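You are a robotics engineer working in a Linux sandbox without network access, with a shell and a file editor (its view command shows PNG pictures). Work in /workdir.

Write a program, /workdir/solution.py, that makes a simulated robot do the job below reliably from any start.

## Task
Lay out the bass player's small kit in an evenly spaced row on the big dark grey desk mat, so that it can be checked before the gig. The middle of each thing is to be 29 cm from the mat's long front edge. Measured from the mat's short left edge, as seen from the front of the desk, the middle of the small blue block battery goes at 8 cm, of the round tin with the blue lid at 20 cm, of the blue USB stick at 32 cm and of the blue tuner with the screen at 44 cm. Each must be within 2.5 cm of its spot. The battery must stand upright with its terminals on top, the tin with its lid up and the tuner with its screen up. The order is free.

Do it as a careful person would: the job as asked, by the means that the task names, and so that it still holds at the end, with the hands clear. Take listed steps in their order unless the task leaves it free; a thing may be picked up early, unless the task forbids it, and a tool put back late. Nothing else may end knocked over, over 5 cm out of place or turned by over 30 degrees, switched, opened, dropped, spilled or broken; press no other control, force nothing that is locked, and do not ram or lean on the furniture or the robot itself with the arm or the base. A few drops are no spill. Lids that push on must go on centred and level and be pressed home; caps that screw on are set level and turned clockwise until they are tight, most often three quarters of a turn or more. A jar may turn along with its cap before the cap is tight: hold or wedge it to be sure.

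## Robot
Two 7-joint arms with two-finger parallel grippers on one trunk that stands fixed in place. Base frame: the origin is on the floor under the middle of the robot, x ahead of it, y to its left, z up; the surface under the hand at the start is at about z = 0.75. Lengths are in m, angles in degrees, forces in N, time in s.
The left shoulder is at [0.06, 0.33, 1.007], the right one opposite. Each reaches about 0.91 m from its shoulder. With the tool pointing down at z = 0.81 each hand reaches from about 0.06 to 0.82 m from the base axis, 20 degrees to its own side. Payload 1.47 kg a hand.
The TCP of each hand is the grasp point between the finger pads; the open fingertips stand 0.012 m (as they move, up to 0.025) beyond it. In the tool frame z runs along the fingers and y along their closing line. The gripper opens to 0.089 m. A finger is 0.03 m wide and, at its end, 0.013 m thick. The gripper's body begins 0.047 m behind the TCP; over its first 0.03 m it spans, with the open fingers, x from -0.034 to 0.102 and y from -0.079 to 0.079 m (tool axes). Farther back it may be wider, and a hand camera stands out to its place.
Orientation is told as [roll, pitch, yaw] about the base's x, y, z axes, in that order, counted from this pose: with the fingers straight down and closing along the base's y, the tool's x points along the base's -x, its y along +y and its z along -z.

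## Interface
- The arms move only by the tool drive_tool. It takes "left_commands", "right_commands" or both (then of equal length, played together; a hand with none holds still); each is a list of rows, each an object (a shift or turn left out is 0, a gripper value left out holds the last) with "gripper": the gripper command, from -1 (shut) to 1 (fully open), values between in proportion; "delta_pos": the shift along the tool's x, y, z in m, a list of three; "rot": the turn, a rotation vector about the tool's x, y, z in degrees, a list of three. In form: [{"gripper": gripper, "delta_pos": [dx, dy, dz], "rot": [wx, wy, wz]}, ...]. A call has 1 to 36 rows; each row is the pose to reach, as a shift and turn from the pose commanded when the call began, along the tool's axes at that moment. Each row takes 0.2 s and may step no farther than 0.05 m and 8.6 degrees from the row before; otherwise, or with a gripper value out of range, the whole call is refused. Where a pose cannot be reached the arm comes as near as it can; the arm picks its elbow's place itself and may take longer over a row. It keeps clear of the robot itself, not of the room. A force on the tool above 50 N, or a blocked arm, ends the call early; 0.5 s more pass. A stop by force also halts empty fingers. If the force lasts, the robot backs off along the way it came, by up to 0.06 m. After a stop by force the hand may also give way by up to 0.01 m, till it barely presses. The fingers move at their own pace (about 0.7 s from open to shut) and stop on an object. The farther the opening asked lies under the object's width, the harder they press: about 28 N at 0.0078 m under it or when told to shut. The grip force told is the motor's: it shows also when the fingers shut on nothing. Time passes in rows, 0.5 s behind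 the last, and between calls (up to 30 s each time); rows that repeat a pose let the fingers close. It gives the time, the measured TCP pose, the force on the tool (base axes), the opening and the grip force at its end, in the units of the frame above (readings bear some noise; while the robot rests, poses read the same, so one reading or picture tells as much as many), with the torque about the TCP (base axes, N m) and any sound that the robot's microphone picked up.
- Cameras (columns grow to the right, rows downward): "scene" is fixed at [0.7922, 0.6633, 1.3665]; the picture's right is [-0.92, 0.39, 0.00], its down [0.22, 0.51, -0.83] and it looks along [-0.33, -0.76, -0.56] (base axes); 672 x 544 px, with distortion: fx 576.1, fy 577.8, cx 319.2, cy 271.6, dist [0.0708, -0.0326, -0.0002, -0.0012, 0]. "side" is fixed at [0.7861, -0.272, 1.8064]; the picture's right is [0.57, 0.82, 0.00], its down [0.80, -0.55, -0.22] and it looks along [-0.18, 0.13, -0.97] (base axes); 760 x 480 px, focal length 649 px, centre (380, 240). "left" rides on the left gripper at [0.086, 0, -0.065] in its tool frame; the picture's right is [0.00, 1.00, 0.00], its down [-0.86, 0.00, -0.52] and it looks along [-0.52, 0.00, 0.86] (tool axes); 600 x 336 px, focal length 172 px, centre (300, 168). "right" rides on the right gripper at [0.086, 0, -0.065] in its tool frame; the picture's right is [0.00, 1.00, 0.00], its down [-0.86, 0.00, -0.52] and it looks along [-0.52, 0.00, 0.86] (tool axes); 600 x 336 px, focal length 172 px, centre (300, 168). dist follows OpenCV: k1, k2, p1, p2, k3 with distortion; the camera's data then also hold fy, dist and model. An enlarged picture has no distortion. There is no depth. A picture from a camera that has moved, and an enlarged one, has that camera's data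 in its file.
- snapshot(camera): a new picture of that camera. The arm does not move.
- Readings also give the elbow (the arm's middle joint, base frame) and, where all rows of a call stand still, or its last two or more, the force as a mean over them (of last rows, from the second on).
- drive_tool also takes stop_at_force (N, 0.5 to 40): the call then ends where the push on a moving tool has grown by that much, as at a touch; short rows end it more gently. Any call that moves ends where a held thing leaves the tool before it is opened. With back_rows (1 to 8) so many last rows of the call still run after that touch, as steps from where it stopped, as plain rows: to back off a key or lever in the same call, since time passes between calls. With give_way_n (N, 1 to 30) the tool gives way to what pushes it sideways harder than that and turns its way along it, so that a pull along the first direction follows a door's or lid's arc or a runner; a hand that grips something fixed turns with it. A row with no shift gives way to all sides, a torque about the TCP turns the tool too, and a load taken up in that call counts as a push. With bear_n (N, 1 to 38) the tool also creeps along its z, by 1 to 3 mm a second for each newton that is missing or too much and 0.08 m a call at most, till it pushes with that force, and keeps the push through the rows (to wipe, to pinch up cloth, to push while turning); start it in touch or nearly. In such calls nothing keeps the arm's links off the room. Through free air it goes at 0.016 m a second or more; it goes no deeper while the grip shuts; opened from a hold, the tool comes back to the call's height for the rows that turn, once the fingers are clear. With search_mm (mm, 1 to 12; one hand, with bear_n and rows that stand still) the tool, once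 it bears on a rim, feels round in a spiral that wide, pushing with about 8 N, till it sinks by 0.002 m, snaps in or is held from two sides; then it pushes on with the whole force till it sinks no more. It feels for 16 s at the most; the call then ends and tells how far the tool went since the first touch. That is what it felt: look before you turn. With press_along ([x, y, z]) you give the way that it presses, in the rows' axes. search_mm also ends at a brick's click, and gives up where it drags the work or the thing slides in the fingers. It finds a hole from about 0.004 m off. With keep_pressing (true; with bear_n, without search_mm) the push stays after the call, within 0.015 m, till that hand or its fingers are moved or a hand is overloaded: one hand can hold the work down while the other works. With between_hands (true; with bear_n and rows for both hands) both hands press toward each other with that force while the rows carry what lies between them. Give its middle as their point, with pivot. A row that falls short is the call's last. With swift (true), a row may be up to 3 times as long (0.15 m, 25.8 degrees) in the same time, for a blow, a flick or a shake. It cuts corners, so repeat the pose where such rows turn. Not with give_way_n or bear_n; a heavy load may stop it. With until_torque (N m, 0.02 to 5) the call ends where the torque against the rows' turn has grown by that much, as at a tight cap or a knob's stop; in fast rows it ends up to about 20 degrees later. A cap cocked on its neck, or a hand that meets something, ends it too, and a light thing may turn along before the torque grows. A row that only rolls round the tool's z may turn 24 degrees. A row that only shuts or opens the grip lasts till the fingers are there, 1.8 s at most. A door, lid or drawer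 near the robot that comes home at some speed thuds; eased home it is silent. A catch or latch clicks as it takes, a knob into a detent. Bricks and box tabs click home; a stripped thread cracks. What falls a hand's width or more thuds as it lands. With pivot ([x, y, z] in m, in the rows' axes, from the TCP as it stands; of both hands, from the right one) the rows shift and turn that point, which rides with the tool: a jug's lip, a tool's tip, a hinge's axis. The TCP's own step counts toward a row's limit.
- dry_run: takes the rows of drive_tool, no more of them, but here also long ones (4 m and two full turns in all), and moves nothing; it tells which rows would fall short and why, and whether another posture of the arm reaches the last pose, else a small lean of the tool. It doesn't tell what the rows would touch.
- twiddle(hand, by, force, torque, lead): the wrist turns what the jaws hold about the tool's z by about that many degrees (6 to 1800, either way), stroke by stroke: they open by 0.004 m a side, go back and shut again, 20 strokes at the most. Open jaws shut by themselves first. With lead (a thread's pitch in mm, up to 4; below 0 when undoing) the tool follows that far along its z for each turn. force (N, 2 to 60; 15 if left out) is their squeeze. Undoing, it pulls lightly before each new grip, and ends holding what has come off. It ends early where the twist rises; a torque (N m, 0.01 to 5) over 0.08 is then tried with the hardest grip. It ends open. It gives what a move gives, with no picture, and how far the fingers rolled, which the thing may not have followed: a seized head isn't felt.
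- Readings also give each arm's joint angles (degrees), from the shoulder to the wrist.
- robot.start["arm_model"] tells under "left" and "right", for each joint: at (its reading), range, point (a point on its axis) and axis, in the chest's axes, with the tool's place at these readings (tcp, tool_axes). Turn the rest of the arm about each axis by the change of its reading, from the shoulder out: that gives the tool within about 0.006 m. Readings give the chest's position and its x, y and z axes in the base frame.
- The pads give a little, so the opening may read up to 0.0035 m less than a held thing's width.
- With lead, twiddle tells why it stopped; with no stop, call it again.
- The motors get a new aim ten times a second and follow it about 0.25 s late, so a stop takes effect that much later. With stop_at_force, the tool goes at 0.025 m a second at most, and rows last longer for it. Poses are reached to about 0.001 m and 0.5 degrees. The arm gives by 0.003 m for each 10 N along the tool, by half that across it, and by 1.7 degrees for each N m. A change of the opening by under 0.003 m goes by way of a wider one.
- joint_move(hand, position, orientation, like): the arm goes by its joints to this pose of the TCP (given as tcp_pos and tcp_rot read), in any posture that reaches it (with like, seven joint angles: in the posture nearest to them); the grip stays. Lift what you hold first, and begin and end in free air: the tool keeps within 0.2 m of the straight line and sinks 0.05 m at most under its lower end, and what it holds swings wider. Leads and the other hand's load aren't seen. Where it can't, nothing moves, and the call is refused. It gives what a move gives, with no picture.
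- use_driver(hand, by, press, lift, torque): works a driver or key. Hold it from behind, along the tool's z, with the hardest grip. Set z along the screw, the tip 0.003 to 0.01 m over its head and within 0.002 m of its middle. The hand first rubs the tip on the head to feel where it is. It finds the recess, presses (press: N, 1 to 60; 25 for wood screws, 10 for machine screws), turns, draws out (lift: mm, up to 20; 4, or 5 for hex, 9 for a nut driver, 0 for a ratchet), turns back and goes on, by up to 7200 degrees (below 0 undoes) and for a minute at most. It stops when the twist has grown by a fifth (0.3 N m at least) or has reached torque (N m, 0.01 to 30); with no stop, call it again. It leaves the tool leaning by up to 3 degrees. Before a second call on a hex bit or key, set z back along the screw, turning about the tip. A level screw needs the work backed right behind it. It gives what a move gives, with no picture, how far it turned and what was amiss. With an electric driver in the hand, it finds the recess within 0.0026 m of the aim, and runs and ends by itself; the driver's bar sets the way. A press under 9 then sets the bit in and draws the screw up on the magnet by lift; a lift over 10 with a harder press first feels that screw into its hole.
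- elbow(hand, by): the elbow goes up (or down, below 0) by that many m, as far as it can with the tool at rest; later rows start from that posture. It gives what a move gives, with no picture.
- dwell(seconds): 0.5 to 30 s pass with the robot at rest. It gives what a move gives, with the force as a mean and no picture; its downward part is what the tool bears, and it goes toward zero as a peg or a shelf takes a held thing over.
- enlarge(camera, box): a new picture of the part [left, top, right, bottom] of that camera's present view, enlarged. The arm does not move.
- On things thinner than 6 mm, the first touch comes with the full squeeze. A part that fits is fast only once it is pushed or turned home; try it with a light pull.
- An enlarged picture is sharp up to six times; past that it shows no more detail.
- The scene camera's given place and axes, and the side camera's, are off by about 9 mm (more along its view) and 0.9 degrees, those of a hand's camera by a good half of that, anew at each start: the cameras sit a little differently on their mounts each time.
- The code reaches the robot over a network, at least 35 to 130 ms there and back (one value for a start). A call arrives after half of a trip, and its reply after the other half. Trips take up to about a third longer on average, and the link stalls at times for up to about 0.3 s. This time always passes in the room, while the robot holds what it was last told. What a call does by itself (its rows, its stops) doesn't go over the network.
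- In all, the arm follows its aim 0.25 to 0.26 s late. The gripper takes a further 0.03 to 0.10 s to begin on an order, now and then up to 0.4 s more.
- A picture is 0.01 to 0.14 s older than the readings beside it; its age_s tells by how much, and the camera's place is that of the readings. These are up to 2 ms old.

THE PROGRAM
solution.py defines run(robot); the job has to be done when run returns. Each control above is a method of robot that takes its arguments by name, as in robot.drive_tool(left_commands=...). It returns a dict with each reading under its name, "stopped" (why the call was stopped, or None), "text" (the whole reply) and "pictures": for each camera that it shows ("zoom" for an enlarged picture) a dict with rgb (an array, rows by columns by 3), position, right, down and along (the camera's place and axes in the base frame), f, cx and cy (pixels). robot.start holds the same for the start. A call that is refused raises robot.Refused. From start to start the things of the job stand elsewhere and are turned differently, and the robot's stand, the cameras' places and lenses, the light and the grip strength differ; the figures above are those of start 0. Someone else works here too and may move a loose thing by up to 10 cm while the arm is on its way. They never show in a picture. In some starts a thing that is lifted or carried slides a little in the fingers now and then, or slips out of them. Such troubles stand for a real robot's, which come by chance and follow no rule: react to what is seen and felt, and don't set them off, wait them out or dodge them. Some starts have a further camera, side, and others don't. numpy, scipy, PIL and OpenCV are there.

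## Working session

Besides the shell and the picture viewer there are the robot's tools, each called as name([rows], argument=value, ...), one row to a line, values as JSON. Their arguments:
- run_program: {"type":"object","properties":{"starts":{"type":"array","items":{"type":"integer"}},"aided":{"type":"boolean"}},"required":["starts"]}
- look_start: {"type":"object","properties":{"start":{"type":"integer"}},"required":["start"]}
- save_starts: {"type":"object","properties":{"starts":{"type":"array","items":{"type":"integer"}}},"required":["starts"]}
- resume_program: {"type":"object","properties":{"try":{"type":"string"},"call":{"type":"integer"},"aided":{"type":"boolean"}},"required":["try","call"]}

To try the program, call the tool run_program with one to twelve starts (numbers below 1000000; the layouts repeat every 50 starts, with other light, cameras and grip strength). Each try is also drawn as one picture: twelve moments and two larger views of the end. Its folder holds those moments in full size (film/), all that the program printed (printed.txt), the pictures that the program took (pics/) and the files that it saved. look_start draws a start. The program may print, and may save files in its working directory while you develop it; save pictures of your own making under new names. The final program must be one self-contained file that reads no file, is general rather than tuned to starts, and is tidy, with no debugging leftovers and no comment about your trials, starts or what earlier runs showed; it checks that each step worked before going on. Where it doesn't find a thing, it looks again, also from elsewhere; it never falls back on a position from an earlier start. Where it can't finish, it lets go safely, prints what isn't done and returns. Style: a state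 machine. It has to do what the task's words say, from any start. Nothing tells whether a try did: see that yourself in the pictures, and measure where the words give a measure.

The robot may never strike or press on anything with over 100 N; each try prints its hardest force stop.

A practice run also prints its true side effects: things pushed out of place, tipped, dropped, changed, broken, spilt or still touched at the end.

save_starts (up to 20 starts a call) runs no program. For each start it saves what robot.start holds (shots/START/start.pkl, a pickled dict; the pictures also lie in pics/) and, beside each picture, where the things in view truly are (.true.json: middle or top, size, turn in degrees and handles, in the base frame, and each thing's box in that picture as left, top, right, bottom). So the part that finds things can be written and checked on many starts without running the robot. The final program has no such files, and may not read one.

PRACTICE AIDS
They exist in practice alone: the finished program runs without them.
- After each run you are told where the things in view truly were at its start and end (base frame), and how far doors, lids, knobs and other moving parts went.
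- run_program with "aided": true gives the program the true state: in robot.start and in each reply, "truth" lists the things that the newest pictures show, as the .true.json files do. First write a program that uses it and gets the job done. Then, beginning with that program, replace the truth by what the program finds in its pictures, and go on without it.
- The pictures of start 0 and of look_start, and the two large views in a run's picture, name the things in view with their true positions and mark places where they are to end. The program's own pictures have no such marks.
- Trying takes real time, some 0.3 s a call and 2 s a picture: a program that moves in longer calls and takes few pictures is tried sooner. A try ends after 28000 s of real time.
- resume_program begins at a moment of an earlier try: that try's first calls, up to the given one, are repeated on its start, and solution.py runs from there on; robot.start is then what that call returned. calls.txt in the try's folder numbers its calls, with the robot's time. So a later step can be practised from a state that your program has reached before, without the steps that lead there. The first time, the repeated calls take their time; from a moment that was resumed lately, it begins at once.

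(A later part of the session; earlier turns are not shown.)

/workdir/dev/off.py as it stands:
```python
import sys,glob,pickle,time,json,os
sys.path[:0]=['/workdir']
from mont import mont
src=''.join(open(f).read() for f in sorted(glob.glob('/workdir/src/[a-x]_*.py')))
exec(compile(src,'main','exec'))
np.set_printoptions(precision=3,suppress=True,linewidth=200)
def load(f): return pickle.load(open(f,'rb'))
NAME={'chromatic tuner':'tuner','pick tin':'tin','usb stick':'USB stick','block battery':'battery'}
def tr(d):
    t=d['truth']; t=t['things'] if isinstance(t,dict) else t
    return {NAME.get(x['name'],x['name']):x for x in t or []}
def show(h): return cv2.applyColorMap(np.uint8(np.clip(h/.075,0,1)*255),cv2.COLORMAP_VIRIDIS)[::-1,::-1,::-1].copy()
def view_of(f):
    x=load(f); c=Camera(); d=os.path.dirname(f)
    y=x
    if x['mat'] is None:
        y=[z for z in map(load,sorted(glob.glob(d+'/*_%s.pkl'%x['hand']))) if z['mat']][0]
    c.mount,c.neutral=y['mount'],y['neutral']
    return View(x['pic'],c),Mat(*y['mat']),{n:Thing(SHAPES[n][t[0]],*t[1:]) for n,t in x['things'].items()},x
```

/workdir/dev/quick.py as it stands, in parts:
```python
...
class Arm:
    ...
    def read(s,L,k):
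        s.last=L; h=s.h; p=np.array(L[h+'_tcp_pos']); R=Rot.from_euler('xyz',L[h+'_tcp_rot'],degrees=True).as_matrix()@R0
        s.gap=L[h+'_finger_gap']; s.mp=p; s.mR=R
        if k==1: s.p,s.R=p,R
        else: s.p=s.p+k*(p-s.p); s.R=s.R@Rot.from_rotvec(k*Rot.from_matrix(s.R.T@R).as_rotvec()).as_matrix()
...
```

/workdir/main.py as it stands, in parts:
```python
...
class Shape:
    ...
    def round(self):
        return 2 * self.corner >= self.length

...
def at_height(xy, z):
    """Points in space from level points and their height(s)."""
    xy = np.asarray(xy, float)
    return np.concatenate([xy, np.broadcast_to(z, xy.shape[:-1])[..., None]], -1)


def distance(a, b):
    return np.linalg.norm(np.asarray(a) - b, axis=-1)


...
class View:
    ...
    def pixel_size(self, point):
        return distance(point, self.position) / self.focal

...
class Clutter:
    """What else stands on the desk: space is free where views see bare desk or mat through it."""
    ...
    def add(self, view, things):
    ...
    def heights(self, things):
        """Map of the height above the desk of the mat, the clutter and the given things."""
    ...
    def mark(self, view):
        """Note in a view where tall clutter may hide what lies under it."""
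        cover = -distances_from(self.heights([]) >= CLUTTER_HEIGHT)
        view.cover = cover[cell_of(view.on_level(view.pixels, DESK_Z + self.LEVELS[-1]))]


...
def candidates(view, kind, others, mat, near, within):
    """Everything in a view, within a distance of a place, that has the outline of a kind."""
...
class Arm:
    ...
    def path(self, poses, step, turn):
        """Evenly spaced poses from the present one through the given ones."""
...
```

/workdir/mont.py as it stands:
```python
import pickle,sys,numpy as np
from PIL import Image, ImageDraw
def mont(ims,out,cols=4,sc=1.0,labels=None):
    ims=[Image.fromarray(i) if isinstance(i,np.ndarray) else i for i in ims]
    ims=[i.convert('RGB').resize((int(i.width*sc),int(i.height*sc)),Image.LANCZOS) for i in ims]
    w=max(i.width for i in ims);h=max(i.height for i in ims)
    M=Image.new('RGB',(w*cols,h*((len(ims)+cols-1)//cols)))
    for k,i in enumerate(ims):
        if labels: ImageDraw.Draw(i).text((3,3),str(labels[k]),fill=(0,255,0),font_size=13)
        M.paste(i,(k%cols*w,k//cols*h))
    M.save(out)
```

View /workdir/runs/019_start33/film.png

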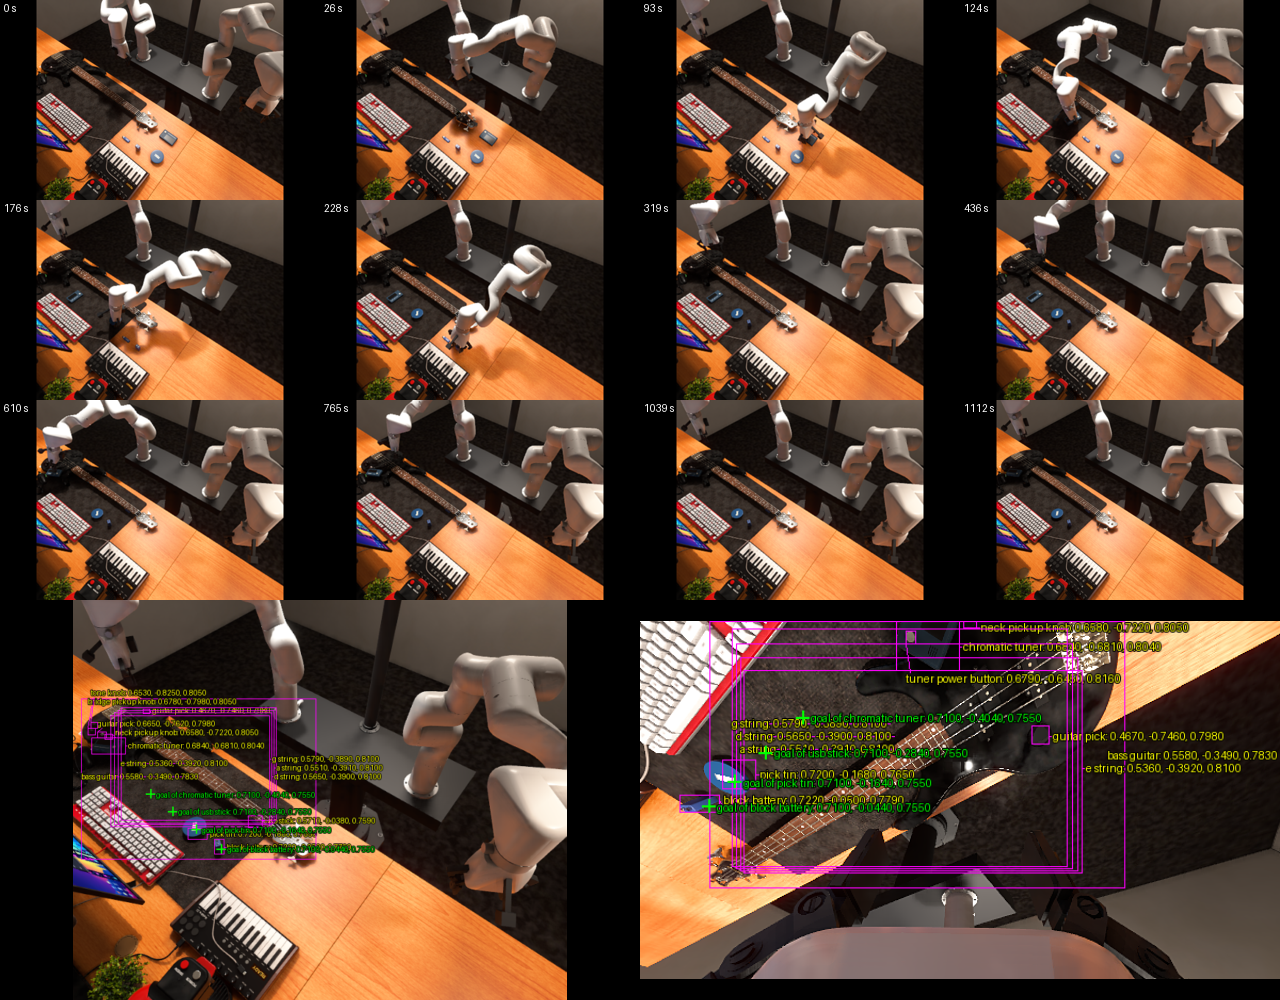

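```bash
cd /workdir && cat > /tmp/fp.py <<'E'
exec(open('/workdir/dev/off.py').read())
d=sys.argv[1]; fs=sorted(glob.glob(d+'/*.pkl'),key=lambda f:int(os.path.basename(f).split('_')[0]))
vs=[view_of(f) for f in fs[:12]]
v,mat,things,x=view_of(fs[12]); C=Clutter(mat)
for w in vs: C.add(w[0],things.values())
tiles=[]; T=np.array([.571,-.038])
_fo=fit_outline
def fit_outline(view,hull,shape,mat):
    r=_fo(view,hull,shape,mat)
    if r: r.hull=hull
    return r
for f in fs[:int(sys.argv[2])]:
    v,mat,_,x=view_of(f); C.mark(v)
    for c in candidates(v,'USB stick',[t for k,t in things.items() if k!='USB stick'],mat,v.position[:2],.45):
        m=np.zeros(v.grey.shape,np.uint8); cv2.fillConvexPoly(m,c.hull,1); m=m>0
        ps=v.pixel_size(at_height(c.body,c.top)); e=distance(c.middle,T)
        print(os.path.basename(f)[:-4],'TRUE ' if e<.03 else 'false',c.middle,round(c.yaw),c.shape.height,'mis %.2f area %d blueness %.2f grey %d b-r %d'%(c.misfit,m.sum()*ps**2*1e6,np.median(v.blueness[m])-v.camera.neutral,np.median(v.grey[m]),np.median((v.blue-v.red)[m])))
        im=v.rgb.copy(); cv2.polylines(im,[c.hull],True,(0,255,0) if e<.03 else (255,0,0),1); u=c.hull.mean(0)
        tiles.append(cv2.resize(cv2.getRectSubPix(im,(100,100),tuple(map(float,u))),(150,150)))
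tiles+= [np.zeros_like(tiles[0])]*(-len(tiles)%8)
cv2.imwrite('/workdir/v/a.png',np.uint8(255*(np.vstack([np.hstack(tiles[i:i+8]) for i in range(0,len(tiles),8)])/255)**.7)[...,::-1])
cv2.imwrite('/workdir/v/b.png',show(C.heights([]))[...,::-1])
E
python /tmp/fp.py runs/019_start33 34
```

```text
01_survey_left false [0.795 0.593] 61 0.009 mis 0.25 area 939 blueness 0.23 grey 100 b-r 22
01_survey_left TRUE  [ 0.571 -0.031] 88 0.009 mis 0.07 area 1627 blueness 0.18 grey 31 b-r 3
03_survey_left false [ 0.471 -0.192] 40 0.009 mis 0.63 area 1120 blueness 0.19 grey 16 b-r 2
06_survey_right false [ 0.735 -0.753] 76 0.009 mis 0.39 area 1192 blueness 0.12 grey 52 b-r -1
06_survey_right false [ 0.791 -0.703] 93 0.009 mis 0.72 area 1066 blueness 0.12 grey 33 b-r -1
06_survey_right false [ 0.671 -0.578] 60 0.009 mis 0.44 area 230 blueness 0.11 grey 46 b-r -3
06_survey_right false [ 0.445 -0.455] 121 0.009 mis 0.15 area 539 blueness 0.12 grey 49 b-r -2
07_survey_right TRUE  [ 0.572 -0.024] 94 0.009 mis 0.10 area 1737 blueness 0.23 grey 43 b-r 9
08_survey_right false [ 0.669 -0.585] 64 0.009 mis 0.57 area 1330 blueness 0.09 grey 3 b-r -1
09_survey_right TRUE  [ 0.573 -0.026] 86 0.009 mis 0.05 area 873 blueness 0.25 grey 29 b-r 7
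10_survey_right false [0.123 0.05 ] 145 0.009 mis 0.53 area 1118 blueness 0.10 grey 9 b-r -1
12_look_right TRUE  [ 0.573 -0.027] 91 0.009 mis 0.10 area 763 blueness 0.24 grey 38 b-r 9
13_look_right TRUE  [ 0.572 -0.027] 86 0.009 mis 0.09 area 753 blueness 0.28 grey 45 b-r 14
14_look_right false [ 0.451 -0.392] 44 0.009 mis 0.31 area 1328 blueness 0.20 grey 24 b-r 4
16_search_right false [ 0.463 -0.407] 138 0.009 mis 0.38 area 1371 blueness 0.12 grey 23 b-r -1
17_search_right false [ 0.427 -0.444] 104 0.009 mis 0.30 area 639 blueness 0.10 grey 31 b-r -3
18_search_right false [ 0.519 -0.265] 171 0.009 mis 0.36 area 450 blueness 0.10 grey 9 b-r -1
19_look_right false [ 0.524 -0.576] 99 0.009 mis 0.21 area 509 blueness 0.10 grey 3 b-r 0
21_search_right false [ 0.34  -0.493] 49 0.009 mis 0.53 area 1716 blueness 0.12 grey 32 b-r -1
21_search_right false [ 0.633 -0.7  ] 124 0.009 mis 0.12 area 855 blueness 0.11 grey 7 b-r 0
21_search_right false [ 0.7   -0.569] 25 0.009 mis 0.81 area 979 blueness 0.12 grey 29 b-r -1
22_search_right false [0.15  0.083] 47 0.009 mis 0.39 area 2199 blueness 0.12 grey 75 b-r -3
22_search_right false [ 0.542 -0.612] -69 0.009 mis 0.16 area 309 blueness 0.10 grey 5 b-r -1
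22_search_right false [ 0.598 -0.634] 175 0.009 mis 0.22 area 921 blueness 0.11 grey 15 b-r -1
23_search_right false [ 0.342 -0.505] 73 0.009 mis 0.64 area 1454 blueness 0.13 grey 22 b-r 0
23_search_right false [ 0.643 -0.602] 41 0.018 mis 0.96 area 4861 blueness 0.11 grey 2 b-r 0
23_search_right false [ 0.685 -0.562] 137 0.009 mis 0.31 area 2664 blueness 0.10 grey 6 b-r -1
26_search_right false [ 0.459 -0.457] 2 0.009 mis 0.21 area 213 blueness 0.12 grey 87 b-r -3
26_search_right false [ 0.445 -0.684] 56 0.018 mis 0.36 area 415 blueness 0.12 grey 71 b-r -4
27_look_right false [ 0.428 -0.726] 101 0.009 mis 0.46 area 376 blueness 0.11 grey 9 b-r -1
29_search_right false [ 0.261 -0.082] 121 0.009 mis 0.38 area 1074 blueness 0.11 grey 23 b-r -2
29_search_right false [ 0.273 -0.124] 14 0.009 mis 0.22 area 1437 blueness 0.11 grey 10 b-r -1
30_search_right false [ 0.231 -0.115] 12 0.009 mis 0.62 area 1040 blueness 0.11 grey 10 b-r -1
30_search_right false [ 0.442 -0.43 ] 72 0.009 mis 0.32 area 290 blueness 0.12 grey 64 b-r -3
30_search_right false [ 0.442 -0.695] 75 0.009 mis 0.35 area 678 blueness 0.11 grey 47 b-r -3
31_look_right false [ 0.469 -0.802] 62 0.009 mis 0.10 area 1602 blueness 0.12 grey 4 b-r 0
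31_look_right false [ 0.541 -0.582] 134 0.009 mis 0.15 area 660 blueness 0.12 grey 3 b-r 0
32_look_right false [ 0.493 -0.598] 131 0.009 mis 0.22 area 270 blueness 0.12 grey 7 b-r 0
33_search_right false [ 0.246 -0.117] -4 0.009 mis 0.59 area 1206 blueness 0.11 grey 10 b-r -1
```

View /workdir/v/a.png

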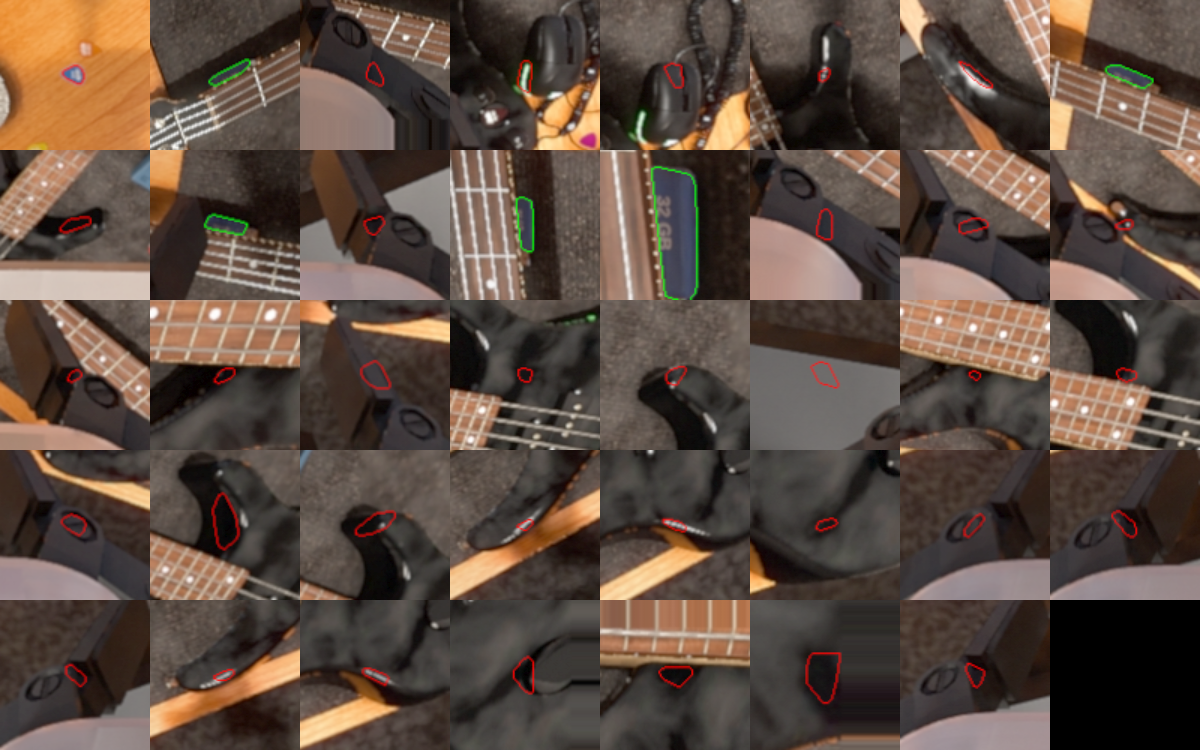

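View /workdir/v/b.png

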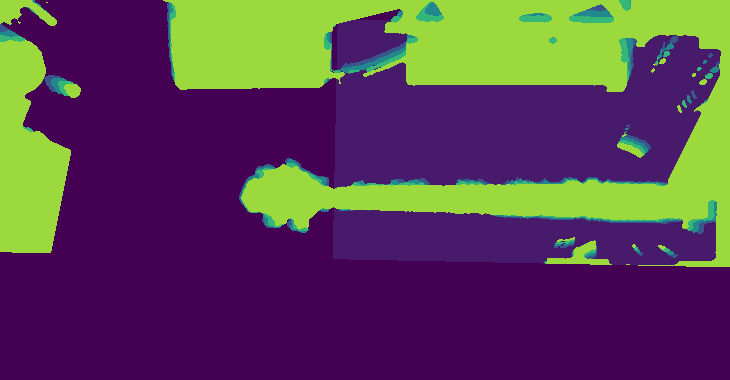

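```bash
cd /workdir; ls; wc -l src/*.py src_v016/*.py; diff -u <(cat src_v016/a_head.py src_v016/b_see.py src_v016/c_detail.py src_v016/d_arm.py src_v016/e_plan.py src_v016/f_job.py) <(cat src/a_head.py src/b_see.py src/c_detail.py src/d_arm.py src/e_plan.py src/f_job.py) | wc -l; cat build.sh; cat src/a_head.py src/b_see.py
```

```text
__pycache__
build.sh
dev
main.py
main_v016.py
mont.py
pics
rect.py
runs
shots
solution.py
src
src_v016
start0
truth.py
v
   125 src/a_head.py
   424 src/b_see.py
    73 src/c_detail.py
   218 src/d_arm.py
   304 src/e_plan.py
   374 src/f_job.py
   119 src_v016/a_head.py
   399 src_v016/b_see.py
    66 src_v016/c_detail.py
   218 src_v016/d_arm.py
   239 src_v016/e_plan.py
   337 src_v016/f_job.py
  2896 total
484
#!/bin/bash
cd /workdir; cat src/[a-x]_*.py > main.py
if [ "$1" = clean ]; then cp main.py solution.py; else cat main.py dev/z_log.py $1 > solution.py; fi
python -m py_compile solution.py; python -m pyflakes main.py 2>/dev/null; wc -l main.py
"""Lay out the bass player's small kit in a row on the desk mat.

The hand cameras survey the desk: they are calibrated on what they see, the
mat's corner is measured and the clutter is mapped.  Then a state machine
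(class Job) moves one thing at a time: look, reach, grasp, carry, set down,
check.  Where one hand cannot both fetch a thing and reach its spot, the thing
is set down in between for the other hand.

Lengths are in metres and angles in degrees, in the robot's base frame.
"""
import itertools
from collections import Counter
from dataclasses import dataclass, replace
from enum import Enum, auto

import cv2
import numpy as np
from scipy.optimize import least_squares
from scipy.spatial.transform import Rotation

# ------------------------------------------------------------------ the task

FROM_FRONT = 0.29
FROM_LEFT = {"tuner": 0.44, "USB stick": 0.32, "tin": 0.20, "battery": 0.08}
CLOSE_ENOUGH = 0.006    # a thing farther than this from its spot is moved again
TOLERANCE = 0.025

DESK_Z = 0.75
MAT_LENGTH, MAT_DEPTH, MAT_THICKNESS = 0.80, 0.48, 0.005
CLUTTER_HEIGHT = 0.064  # nothing within the hands' working area is taller


@dataclass(frozen=True)
class Shape:
    """The blue body of a thing, in one of the ways that it can rest."""
    kind: str
    length: float
    width: float
    height: float
    corner: float           # radius of its corners, seen from above
    stub: float = 0.0       # plug or terminals that stand out from one end
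    toppled: bool = False
    button: tuple = None    # along and across its top, from the middle

    @property
    def round(self):
        return 2 * self.corner >= self.length

    @property
    def radius(self):
        return self.corner if self.round else np.hypot(self.length + self.stub, self.width) / 2


BEVEL = 0.002           # of the things' upper edges
STANDING_BATTERY = Shape("battery", 0.026, 0.0175, 0.045, 0.003)
SHAPES = {      # large things first: they are the easiest to tell apart
    "tuner": [Shape("tuner", 0.099, 0.0635, 0.017, 0.005, button=(0.034, -0.014))],
    "tin": [Shape("tin", 0.077, 0.077, 0.023, 0.0385)],
    "USB stick": [Shape("USB stick", 0.045, 0.018, 0.009, 0.004, stub=0.013),
                  Shape("USB stick", 0.045, 0.009, 0.018, 0.003, stub=0.013)],
    "battery": [STANDING_BATTERY,
                Shape("battery", 0.045, 0.026, 0.0175, 0.002, stub=0.003, toppled=True),
                Shape("battery", 0.045, 0.0175, 0.026, 0.002, stub=0.003, toppled=True)],
}
# How much bluer than grey a thing must look; glare can make the tuner look no bluer at all.
TINTS = {"tuner": (0.16, 0.08, -0.02, -0.14), "tin": (0.2, 0.12), "USB stick": (0.2, 0.12), "battery": (0.2, 0.12)}


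def heading(yaw):
    """Level unit vector(s) at the given yaw."""
    angle = np.radians(yaw)
    return np.stack([np.cos(angle), np.sin(angle)], -1)


def wrapped(angle, period=360):
    """The equivalent angle that is nearest to zero."""
    return (angle + period / 2) % period - period / 2


def at_height(xy, z):
    """Points in space from level points and their height(s)."""
    xy = np.asarray(xy, float)
    return np.concatenate([xy, np.broadcast_to(z, xy.shape[:-1])[..., None]], -1)


def distance(a, b):
    return np.linalg.norm(np.asarray(a) - b, axis=-1)


@dataclass
class Thing:
    """A thing as it was last seen."""
    shape: Shape
    body: np.ndarray        # middle of the blue body
    yaw: float              # along its length, towards the stub or the button
    base: float             # height of the surface that it rests on
    misfit: float = 0.0     # 1 where the outline seen only just matches
    face_up: bool = True

    @property
    def middle(self):
        return self.body + heading(self.yaw) * self.shape.stub / 2

    @property
    def top(self):
        return self.base + self.shape.height

    def place(self, along, across):
        """Level points from offsets to the body's middle in the thing's own axes."""
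        along, across = np.asarray(along)[..., None], np.asarray(across)[..., None]
        return self.body + along * heading(self.yaw) + across * heading(self.yaw + 90)

    def outline(self, margin=0.0):
        """Level points round the whole thing."""
        shape, out = self.shape, heading(np.arange(7.5, 360, 15))
        inner = np.array([shape.length + shape.stub, shape.width]) / 2 - shape.corner
        along, across = (np.sign(out) * inner + out * (shape.corner + margin)).T
        return self.place(along + shape.stub / 2, across)

    def rim(self, margin=0.0):
        """Level points all along the edge of the blue body."""
        corners = replace(self, shape=replace(self.shape, stub=0)).outline(margin)
        return np.linspace(corners, np.roll(corners, 1, 0), 4, endpoint=False).reshape(-1, 2)


# ------------------------------------------------------------------- cameras

def disc(radius):
    side = 2 * max(1, round(radius)) + 1
    return cv2.getStructuringElement(cv2.MORPH_ELLIPSE, (side, side))


class View:
    """A hand camera's picture and the geometry that goes with it."""

    def __init__(self, picture, camera):
        self.camera = camera
        self.rgb = np.ascontiguousarray(picture["rgb"], np.uint8)
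        self.size = np.array(self.rgb.shape[1::-1])
        self.focal = picture["f"]
        self.centre = np.array([picture["cx"], picture["cy"]]) - 0.5
        axes = np.stack([picture["right"], picture["down"], picture["along"]], 1)
        self.told = np.array(picture["position"]), Rotation.from_matrix(axes).as_matrix()
        self.remount(camera.mount)
        smooth = cv2.GaussianBlur(self.rgb.astype(np.float32), (0, 0), 0.8)
        self.red, self.green, self.blue = cv2.split(smooth)
        self.grey = smooth.mean(2)
        self.blueness = (self.blue - self.red) / (self.blue + self.red + 20)
        self.cover = np.full_like(self.grey, -1)    # how far each pixel lies inside the edge of tall clutter

    @property
    def pixels(self):
        return np.stack(np.meshgrid(*map(np.arange, self.size)), -1)

    def remount(self, mount):
        """Correct the camera's told place by a shift and a turn in its own axes."""
        position, axes = self.told
        self.position = position + axes @ mount[:3]
        self.axes = axes @ Rotation.from_rotvec(mount[3:]).as_matrix()

    def project(self, points):
        local = (points - self.position) @ self.axes
        return self.centre + self.focal * local[..., :2] / np.maximum(local[..., 2:], 1e-3)

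    def rays(self, pixels):
        rays = at_height((pixels - self.centre) / self.focal, 1.0) @ self.axes.T
        return rays / np.linalg.norm(rays, axis=-1, keepdims=True)

    def on_level(self, pixels, z):
        """The level points that the pixels show at height z."""
        rays = self.rays(pixels)
        reach = (z - self.position[2]) / np.minimum(rays[..., 2:], -1e-3)
        return self.position[:2] + rays[..., :2] * reach

    def pixel_size(self, point):
        return distance(point, self.position) / self.focal

    def inside(self, pixels, margin=2):
        return ((pixels >= margin) & (pixels < self.size - margin)).all(-1)

    def unhidden(self, pixels):
        """Which pixels are in the picture and clear of the open hand."""
        right, down = np.moveaxis((pixels - self.centre) / self.focal, -1, 0)
        return self.inside(pixels, 4) & ((down < 0.13) | ((abs(right) < 0.33) & (down < 0.55)))

    def sample(self, image, points):
        """The image's values at a 2-D array of points, and which of them are in sight."""
        pixels = self.project(points).astype(np.float32)
        return cv2.remap(image, pixels, None, cv2.INTER_LINEAR), self.unhidden(pixels)

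    def blue_mask(self, tint=0.14):
        """Mask of the blue pixels, its border set where the colour is half-way to its surround."""
        cast = self.camera.neutral * np.clip((240 - self.grey) / 140, 0, 1)     # it fades towards white
        sure = np.uint8((self.blueness > cast + tint) & ((self.grey < 190) | (self.blueness > 0.05)))
        tone = self.blue - self.red
        half_way = (cv2.erode(tone, disc(4)) + cv2.dilate(tone, disc(4))) / 2
        border = (cv2.dilate(sure, disc(2)) > 0) & (tone > half_way)
        return border | (cv2.erode(sure, disc(1)) > 0)

    def silhouettes(self, things, margin):
        """Mask of the pixels that the things cover."""
        mask = np.zeros(self.grey.shape, np.uint8)
        for thing in things:
            rim = thing.outline(margin)
            pixels = self.project(np.r_[at_height(rim, thing.base), at_height(rim, thing.top)])
            if self.inside(pixels).any():
                cv2.fillConvexPoly(mask, cv2.convexHull(np.rint(pixels).astype(np.int32)), 1)
        return mask > 0


class Camera:
    """What has been learnt about one hand's camera."""

    def __init__(self):
        self.mount = np.zeros(6)    # error of its told place
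        self.neutral = 0.0          # blueness with which it shows the grey mat


def landmarks(view):
    """Distinct points of a view: their pixels, rough places and descriptors."""
    step, z = 0.0015, DESK_Z + 0.02
    ticks = np.arange(-0.4, 0.4, step)
    grid = view.position[:2] + np.stack(np.meshgrid(ticks, ticks, indexing="ij"), -1)
    grey = cv2.cvtColor(view.rgb, cv2.COLOR_RGB2GRAY)
    from_above, in_sight = view.sample(np.uint8(255 * (grey / 255) ** 0.7), at_height(grid, z))
    sift = cv2.SIFT_create(1500, contrastThreshold=0.015)
    points, descriptors = sift.detectAndCompute(from_above, np.uint8(in_sight))
    places = grid[0, 0] + step * (np.reshape([p.pt[::-1] for p in points], (-1, 2)) - 0.25)
    return view.project(at_height(places, z)), places, descriptors


def calibrate(views):
    """Find the cameras' mounts at which all rays to one landmark meet; False if they do not."""
    cameras = list(dict.fromkeys(view.camera for view in views))
    marks = {view: landmarks(view) for view in views}
    pairs = []
    for a, b in itertools.combinations(views, 2):
        (pixels_a, places_a, looks_a), (pixels_b, places_b, looks_b) = marks[a], marks[b]
        if min(len(places_a), len(places_b)) < 2:
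            continue
        near = np.uint8(distance(places_a[:, None], places_b) < 0.06)
        matches = [(m[0].queryIdx, m[0].trainIdx)
                   for m in cv2.BFMatcher().knnMatch(looks_a, looks_b, 2, near)
                   if len(m) == 2 and m[0].distance < min(250, 0.7 * m[1].distance)]
        if matches:
            in_a, in_b = np.transpose(matches)
            pairs.append((a, b, pixels_a[in_a], pixels_b[in_b]))
    if not pairs:
        return False

    def misses(mounts):
        for camera, mount in zip(cameras, mounts.reshape(-1, 6)):
            camera.mount = mount.copy()
        for view in views:
            view.remount(view.camera.mount)
        gaps = []
        for a, b, pixels_a, pixels_b in pairs:
            normal = np.cross(a.rays(pixels_a), b.rays(pixels_b))
            gaps.append(normal @ (b.position - a.position) / np.maximum(distance(normal, 0), 0.05))
        return np.concatenate(gaps)

    spread = np.tile(np.repeat([0.005, 0.009], 3), len(cameras))
    mounts = np.zeros_like(spread)
    for scale in (0.004, 0.0006):
        mounts = least_squares(lambda m: np.r_[misses(m) / scale, m / spread], mounts,
                               loss="cauchy", x_scale=0.005).x
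    gaps = abs(misses(mounts))      # those of many millimetres belong to false matches
    return (gaps < 0.001).sum() > max(100, 0.6 * (gaps < 0.005).sum())


# ------------------------------------------------------- the mat and the desk

CELL = 0.002
GRID = np.stack(np.meshgrid(np.arange(0.20, 0.96, CELL), np.arange(-0.76, 0.70, CELL),
                            indexing="ij"), -1)


def cell_of(xy):
    """Row and column indices of level points in GRID."""
    index = np.clip(np.rint((xy - GRID[0, 0]) / CELL), 0, np.array(GRID.shape[:2]) - 1).astype(int)
    return index[..., 0], index[..., 1]


def distances_from(cells):
    """Map of the distance from the marked cells of GRID; negative among them."""
    outside, inside = (cv2.distanceTransform(np.uint8(mask), cv2.DIST_L2, 5) for mask in (~cells, cells))
    return CELL * (outside - inside)


@dataclass
class Mat:
    """The mat, by its front left corner and the direction from its front edge to its back."""
    corner: np.ndarray
    yaw: float

    def place(self, from_front, from_left):
        from_front, from_left = np.asarray(from_front)[..., None], np.asarray(from_left)[..., None]
        return self.corner + from_front * heading(self.yaw) + from_left * heading(self.yaw - 90)

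    def from_front(self, xy):
        return (xy - self.corner) @ heading(self.yaw)

    def from_left(self, xy):
        return (xy - self.corner) @ heading(self.yaw - 90)

    def inset(self, xy):
        """How far points lie inside the mat's edge; negative outside."""
        front, left = self.from_front(xy), self.from_left(xy)
        return np.minimum.reduce([front, left, MAT_DEPTH - front, MAT_LENGTH - left])

    def surface(self, xy):
        return DESK_Z + MAT_THICKNESS * (self.inset(xy) > 0)

    def spot(self, kind):
        """Where a thing is to go.

        The mat may lie a little askew.  Measuring square to its edges then gives another
        point than measuring square to the desk from its outermost corners; the spot lies
        between the two, so that it is right by either.
        """
        by_mat = self.place(FROM_FRONT, FROM_LEFT[kind])
        corners = self.place([0, 0, MAT_DEPTH], [0, MAT_LENGTH, 0])
        by_desk = [corners[:, 0].min() + FROM_FRONT, corners[:, 1].max() - FROM_LEFT[kind]]
        shift = (by_desk - by_mat) / 2
        return by_mat + shift * min(1.0, 0.4 * TOLERANCE / max(distance(shift, 0), 1e-6))


def mat_edges(views):
    """Maps of where the views agree on a step from wood to dark: backwards, and rightwards."""
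    steps = []
    for view in views:
        red, in_sight = view.sample(view.red, at_height(GRID, DESK_Z + MAT_THICKNESS / 2))
        red[~in_sight | (distance(GRID, view.position[:2]) > 0.4)] = np.nan
        sides = [(np.roll(red, 2, 0), np.roll(red, -2, 0)), (np.roll(red, -2, 1), np.roll(red, 2, 1))]
        steps.append([(wood - dark) / (wood + dark + 60) for wood, dark in sides])
    steps = np.sort(steps, axis=0)
    count = np.isfinite(steps).sum(0)
    agreed = np.take_along_axis(steps, count[None] // 3, 0)[0]
    return np.where(count >= 2, np.clip(agreed - 0.1, 0, None), 0).astype(np.float32)


def find_mat(views):
    """The mat as the views show it, or None."""
    front, left = mat_edges(views)
    middle, reach = GRID.mean((0, 1)), int(0.4 / CELL)
    ticks = np.arange(-0.65, 0.65, CELL)
    best, mat = 0, None
    for yaw in np.arange(-20, 21):
        places = Mat(middle, yaw).place(ticks[:, None], ticks[None, :])
        cells = cell_of(places)
        along_front = np.cumsum(np.minimum(front[cells], 0.15), axis=1)
        along_left = np.cumsum(np.minimum(left[cells], 0.15), axis=0)
        ahead = np.minimum(np.arange(len(ticks)) + reach, len(ticks) - 1)
        behind = np.maximum(np.arange(len(ticks)) - reach // 2, 0)
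        # Both edges must run on from the corner, and neither may run on past it.
        front_score = along_front[:, ahead] - 2 * along_front + along_front[:, behind]
        left_score = along_left[ahead] - 2 * along_left + along_left[behind]
        score = np.maximum(front_score, 0) * np.maximum(left_score, 0)
        if score.max() > best:
            best, mat = score.max(), Mat(places.reshape(-1, 2)[score.argmax()], yaw)
    if mat is None:
        return None

    for band in (0.012, 0.007):
        on_front = (abs(mat.from_front(GRID)) < band) & (abs(mat.from_left(GRID) - 0.25) < 0.22) & (front > 0)
        on_left = (abs(mat.from_left(GRID)) < band) & (abs(mat.from_front(GRID) - 0.22) < 0.19) & (left > 0)
        if min(on_front.any(0).sum(), on_left.any(1).sum()) * CELL < 0.1:
            return None

        def misses(guess):
            trial = Mat(guess[:2], guess[2])
            return np.r_[trial.from_front(GRID[on_front]) * front[on_front],
                         trial.from_left(GRID[on_left]) * left[on_left]] / CELL

        fitted = least_squares(misses, [*mat.corner, mat.yaw], x_scale=[CELL, CELL, 1]).x
        mat = Mat(fitted[:2], fitted[2])
    return mat


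def learn_neutral(views, mat):
    """Let each camera learn its colour cast from the grey mat."""
    places = at_height(mat.place(*np.mgrid[0.02:0.4:0.005, 0.02:0.45:0.005]), DESK_Z)
    for camera in {view.camera for view in views}:
        samples = [view.sample(view.blueness, places) for view in views if view.camera is camera]
        camera.neutral = np.median(np.concatenate([values[in_sight] for values, in_sight in samples]))


class Clutter:
    """What else stands on the desk: space is free where views see bare desk or mat through it."""
    LEVELS = np.array([0.005, 0.02, 0.035, 0.05])

    def __init__(self, mat):
        self.mat = mat
        self.seen = np.zeros((len(self.LEVELS), *GRID.shape[:2]), np.float32)
        self.free = np.zeros_like(self.seen)

    def bare(self, view):
        """Mask of the pixels that show bare wood or bare mat."""
        inset = self.mat.inset(view.on_level(view.pixels, DESK_Z))
        tint = cv2.GaussianBlur(view.blueness, (0, 0), 1.5) - view.camera.neutral
        on_mat = (inset > 0) & view.unhidden(view.pixels)
        mat_grey = np.median(view.grey[on_mat]) if on_mat.sum() > 2000 else 50
        like_mat = (view.grey < 1.5 * mat_grey + 25) & (tint > -0.07 - 2.5 / (view.grey + 1)) & (tint < 0.2)
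        like_wood = (view.red - view.blue > 35) & (view.green > 0.3 * view.red) & (view.red > 80)
        brightest, darkest = cv2.dilate(view.red, disc(2)), cv2.erode(view.red, disc(2))
        bare = np.where(inset > 0, like_mat & (brightest - darkest < 0.45 * brightest + 15),
                        like_wood & (brightest - darkest < 0.2 * brightest + 10))
        edge = abs(inset) < 0.004 + 3 * view.pixel_size(at_height(view.position[:2], DESK_Z))
        bare |= edge & (like_mat | like_wood | (view.red - view.blue > 15))
        solid = cv2.morphologyEx(np.uint8(~bare), cv2.MORPH_CLOSE, disc(3))
        return cv2.morphologyEx(solid, cv2.MORPH_OPEN, disc(1)) == 0

    def add(self, view, things):
        bare = np.float32(self.bare(view) | (view.silhouettes(things, 0.01) & (view.cover < 0)))
        slant = distance(GRID, view.position[:2]) / (view.position[2] - DESK_Z)
        weight = np.where(slant < 1.3, (1 + slant ** 2) ** -3, 0)
        for level, seen, free in zip(self.LEVELS, self.seen, self.free):
            values, in_sight = view.sample(bare, at_height(GRID, DESK_Z + level))
            seen += in_sight * weight
            free += in_sight * weight * values

    def heights(self, things):
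        """Map of the height above the desk of the mat, the clutter and the given things."""
        solid = self.free <= 0.5 * self.seen
        heights = self.mat.surface(GRID) - DESK_Z
        for top, cells in zip([*self.LEVELS[1:], CLUTTER_HEIGHT], solid):
            heights[cv2.morphologyEx(cv2.medianBlur(np.uint8(cells), 3), cv2.MORPH_CLOSE, disc(3)) > 0] = top
        heights[self.mat.from_front(GRID) < 0] = 0
        for thing in things:
            covered = np.zeros(heights.shape, np.uint8)
            cv2.fillConvexPoly(covered, np.int32(np.stack(cell_of(thing.outline())[::-1], -1)), 1)
            heights = np.maximum(heights, covered * (thing.top + 0.003 - DESK_Z))
        return heights

    def mark(self, view):
        """Note in a view where tall clutter may hide what lies under it."""
        cover = -distances_from(self.heights([]) >= CLUTTER_HEIGHT)
        view.cover = cover[cell_of(view.on_level(view.pixels, DESK_Z + self.LEVELS[-1]))]


# ------------------------------------------------------------ finding things

DIRECTIONS = heading(np.arange(0, 360, 7.5))
COVER_MARGIN = 0.005    # by which the mapped edge of tall clutter may be off


def fit_outline(view, hull, shape, mat):
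    """The thing of this shape that best explains a blue patch's hull, or None.

    In every direction the patch must reach as far as the top face does, unless tall clutter
    hides that, and no farther than the whole body; the sides may or may not look blue.
    """
    base = mat.surface(view.on_level(hull, DESK_Z + shape.height).mean(0))
    top = base + shape.height
    rim = view.on_level(hull, top)
    reach = (rim @ DIRECTIONS.T).max(0)
    spans = reach + np.roll(reach, len(reach) // 2)
    cover = view.cover[hull[:, 1], hull[:, 0]]
    cut_off = cover.max() > -COVER_MARGIN and cover.min() < COVER_MARGIN
    least = 0.4 if cut_off else 1.0
    if not (least * 0.7 * shape.width - 0.003 < spans.min() < 1.2 * shape.width + shape.height
            and least * 0.8 * shape.length < spans.max() < 2.2 * shape.radius + 1.5 * shape.height):
        return None
    nadir = DIRECTIONS @ view.position[:2]
    at_bevel, at_base = (view.position[2] - top) / (view.position[2] - np.array([top - BEVEL, base]))
    slant = distance(rim.mean(0), view.position[:2]) / (view.position[2] - top)
    noise = 0.0008 + 0.001 * slant + 0.6 * view.pixel_size(at_height(rim.mean(0), top))

    def misses(guess):
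        x, y, yaw, bleed = guess
        body = (DIRECTIONS @ [x, y] + shape.corner + bleed
                + abs(DIRECTIONS @ heading(yaw)) * (shape.length / 2 - shape.corner)
                + abs(DIRECTIONS @ heading(yaw + 90)) * (shape.width / 2 - shape.corner))
        face = np.maximum(body - BEVEL, nadir + at_bevel * (body - nadir))
        whole = np.maximum(face, nadir + at_base * (body - nadir))
        extent = reach
        if cut_off:
            edge = Thing(shape, guess[:2], yaw, base).rim(bleed)
            hidden = np.maximum(view.sample(view.cover, at_height(edge, top)[None])[0].T + COVER_MARGIN, 0)
            in_sight = (edge @ DIRECTIONS.T - 10 * hidden).max(0)
            extent = reach + 0.98 * np.maximum(face - np.maximum(reach, in_sight), 0)
        outside = extent - np.clip(extent, face, whole)
        return np.r_[0.85 * outside + 0.15 * (extent - whole), 3 * bleed] / noise

    middle = 2 * reach @ DIRECTIONS / len(reach)
    guesses = [np.array([*middle, yaw, 0]) for yaw in ([0] if shape.round else range(0, 180, 15))]
    guesses.sort(key=lambda guess: misses(guess).std())
    fit = min((least_squares(misses, guess, loss="soft_l1", x_scale=[0.001, 0.001, 3, 0.001], max_nfev=20)
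               for guess in (guesses if cut_off else guesses[:3])), key=lambda result: result.cost)
    misfit = np.sqrt(np.mean(fit.fun ** 2))
    return Thing(shape, fit.x[:2], wrapped(fit.x[2]), float(base), misfit) if misfit < 1 else None


def patches(mask):
    """The outer contours of a mask's connected parts."""
    contours, links = cv2.findContours(np.uint8(mask), cv2.RETR_CCOMP, cv2.CHAIN_APPROX_NONE)
    return [contour for i, contour in enumerate(contours) if links[0, i, 3] < 0]


def cores(patch, radius, size):
    """The thick parts of a patch, for things that touch each other in the picture."""
    def filled(contour):
        return cv2.drawContours(np.zeros(size, np.uint8), [contour], 0, 1, cv2.FILLED)

    whole = filled(patch)
    return [cv2.findNonZero(whole & cv2.dilate(filled(core), disc(1.4 * radius)))
            for core in patches(cv2.erode(whole, disc(radius))) if len(core) >= 12]


def candidates(view, kind, others, mat, near, within):
    """Everything in a view, within a distance of a place, that has the outline of a kind."""
    def explain(patch):
        hull = cv2.convexHull(patch)[:, 0]
        if not view.inside(hull).all():
            return []
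        fits = [fit_outline(view, hull, shape, mat) for shape in SHAPES[kind]]
        fits = [fit for fit in fits if fit and distance(fit.middle, near) < within]
        return sorted(fits, key=lambda fit: fit.misfit + 0.25 * SHAPES[kind].index(fit.shape) ** 0.5)[:1]

    found = []
    for tint in TINTS[kind]:
        mask = view.blue_mask(tint) & ~view.silhouettes(others, 0.002)
        for patch in patches(cv2.morphologyEx(np.uint8(mask), cv2.MORPH_CLOSE, disc(1))):
            place = at_height(view.on_level(patch.mean((0, 1)), DESK_Z + 0.02), DESK_Z + 0.02)
            width = SHAPES[kind][0].width / view.pixel_size(place)
            if distance(place[:2], near) < within + 0.08 and cv2.contourArea(patch) > 0.4 * width ** 2:
                found += explain(patch) or [fit for core in cores(patch, width / 3, mask.shape)
                                            for fit in explain(core)]
        if found:
            break
    return found


def find_in_survey(views, mat, known):
    """The known things, and those of the rest on whose places several views agree."""
    things = dict(known)
    for kind in (kind for kind in SHAPES if kind not in known):
        found = [(view, fit) for view in views
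                 for fit in candidates(view, kind, things.values(), mat, view.position[:2], 0.35)]
        groups = [[(view, other) for view, other in found
                   if other.shape == fit.shape and distance(other.body, fit.body) < 0.008]
                  for _, fit in found]
        best = max(groups, key=lambda group: sum(1.2 - fit.misfit for _, fit in group), default=[])
        if len(best) >= 2:
            view, fit = min(best, key=lambda entry: distance(entry[0].position[:2], entry[1].body))
            things[kind] = with_details(view, fit, None)
    return things
```

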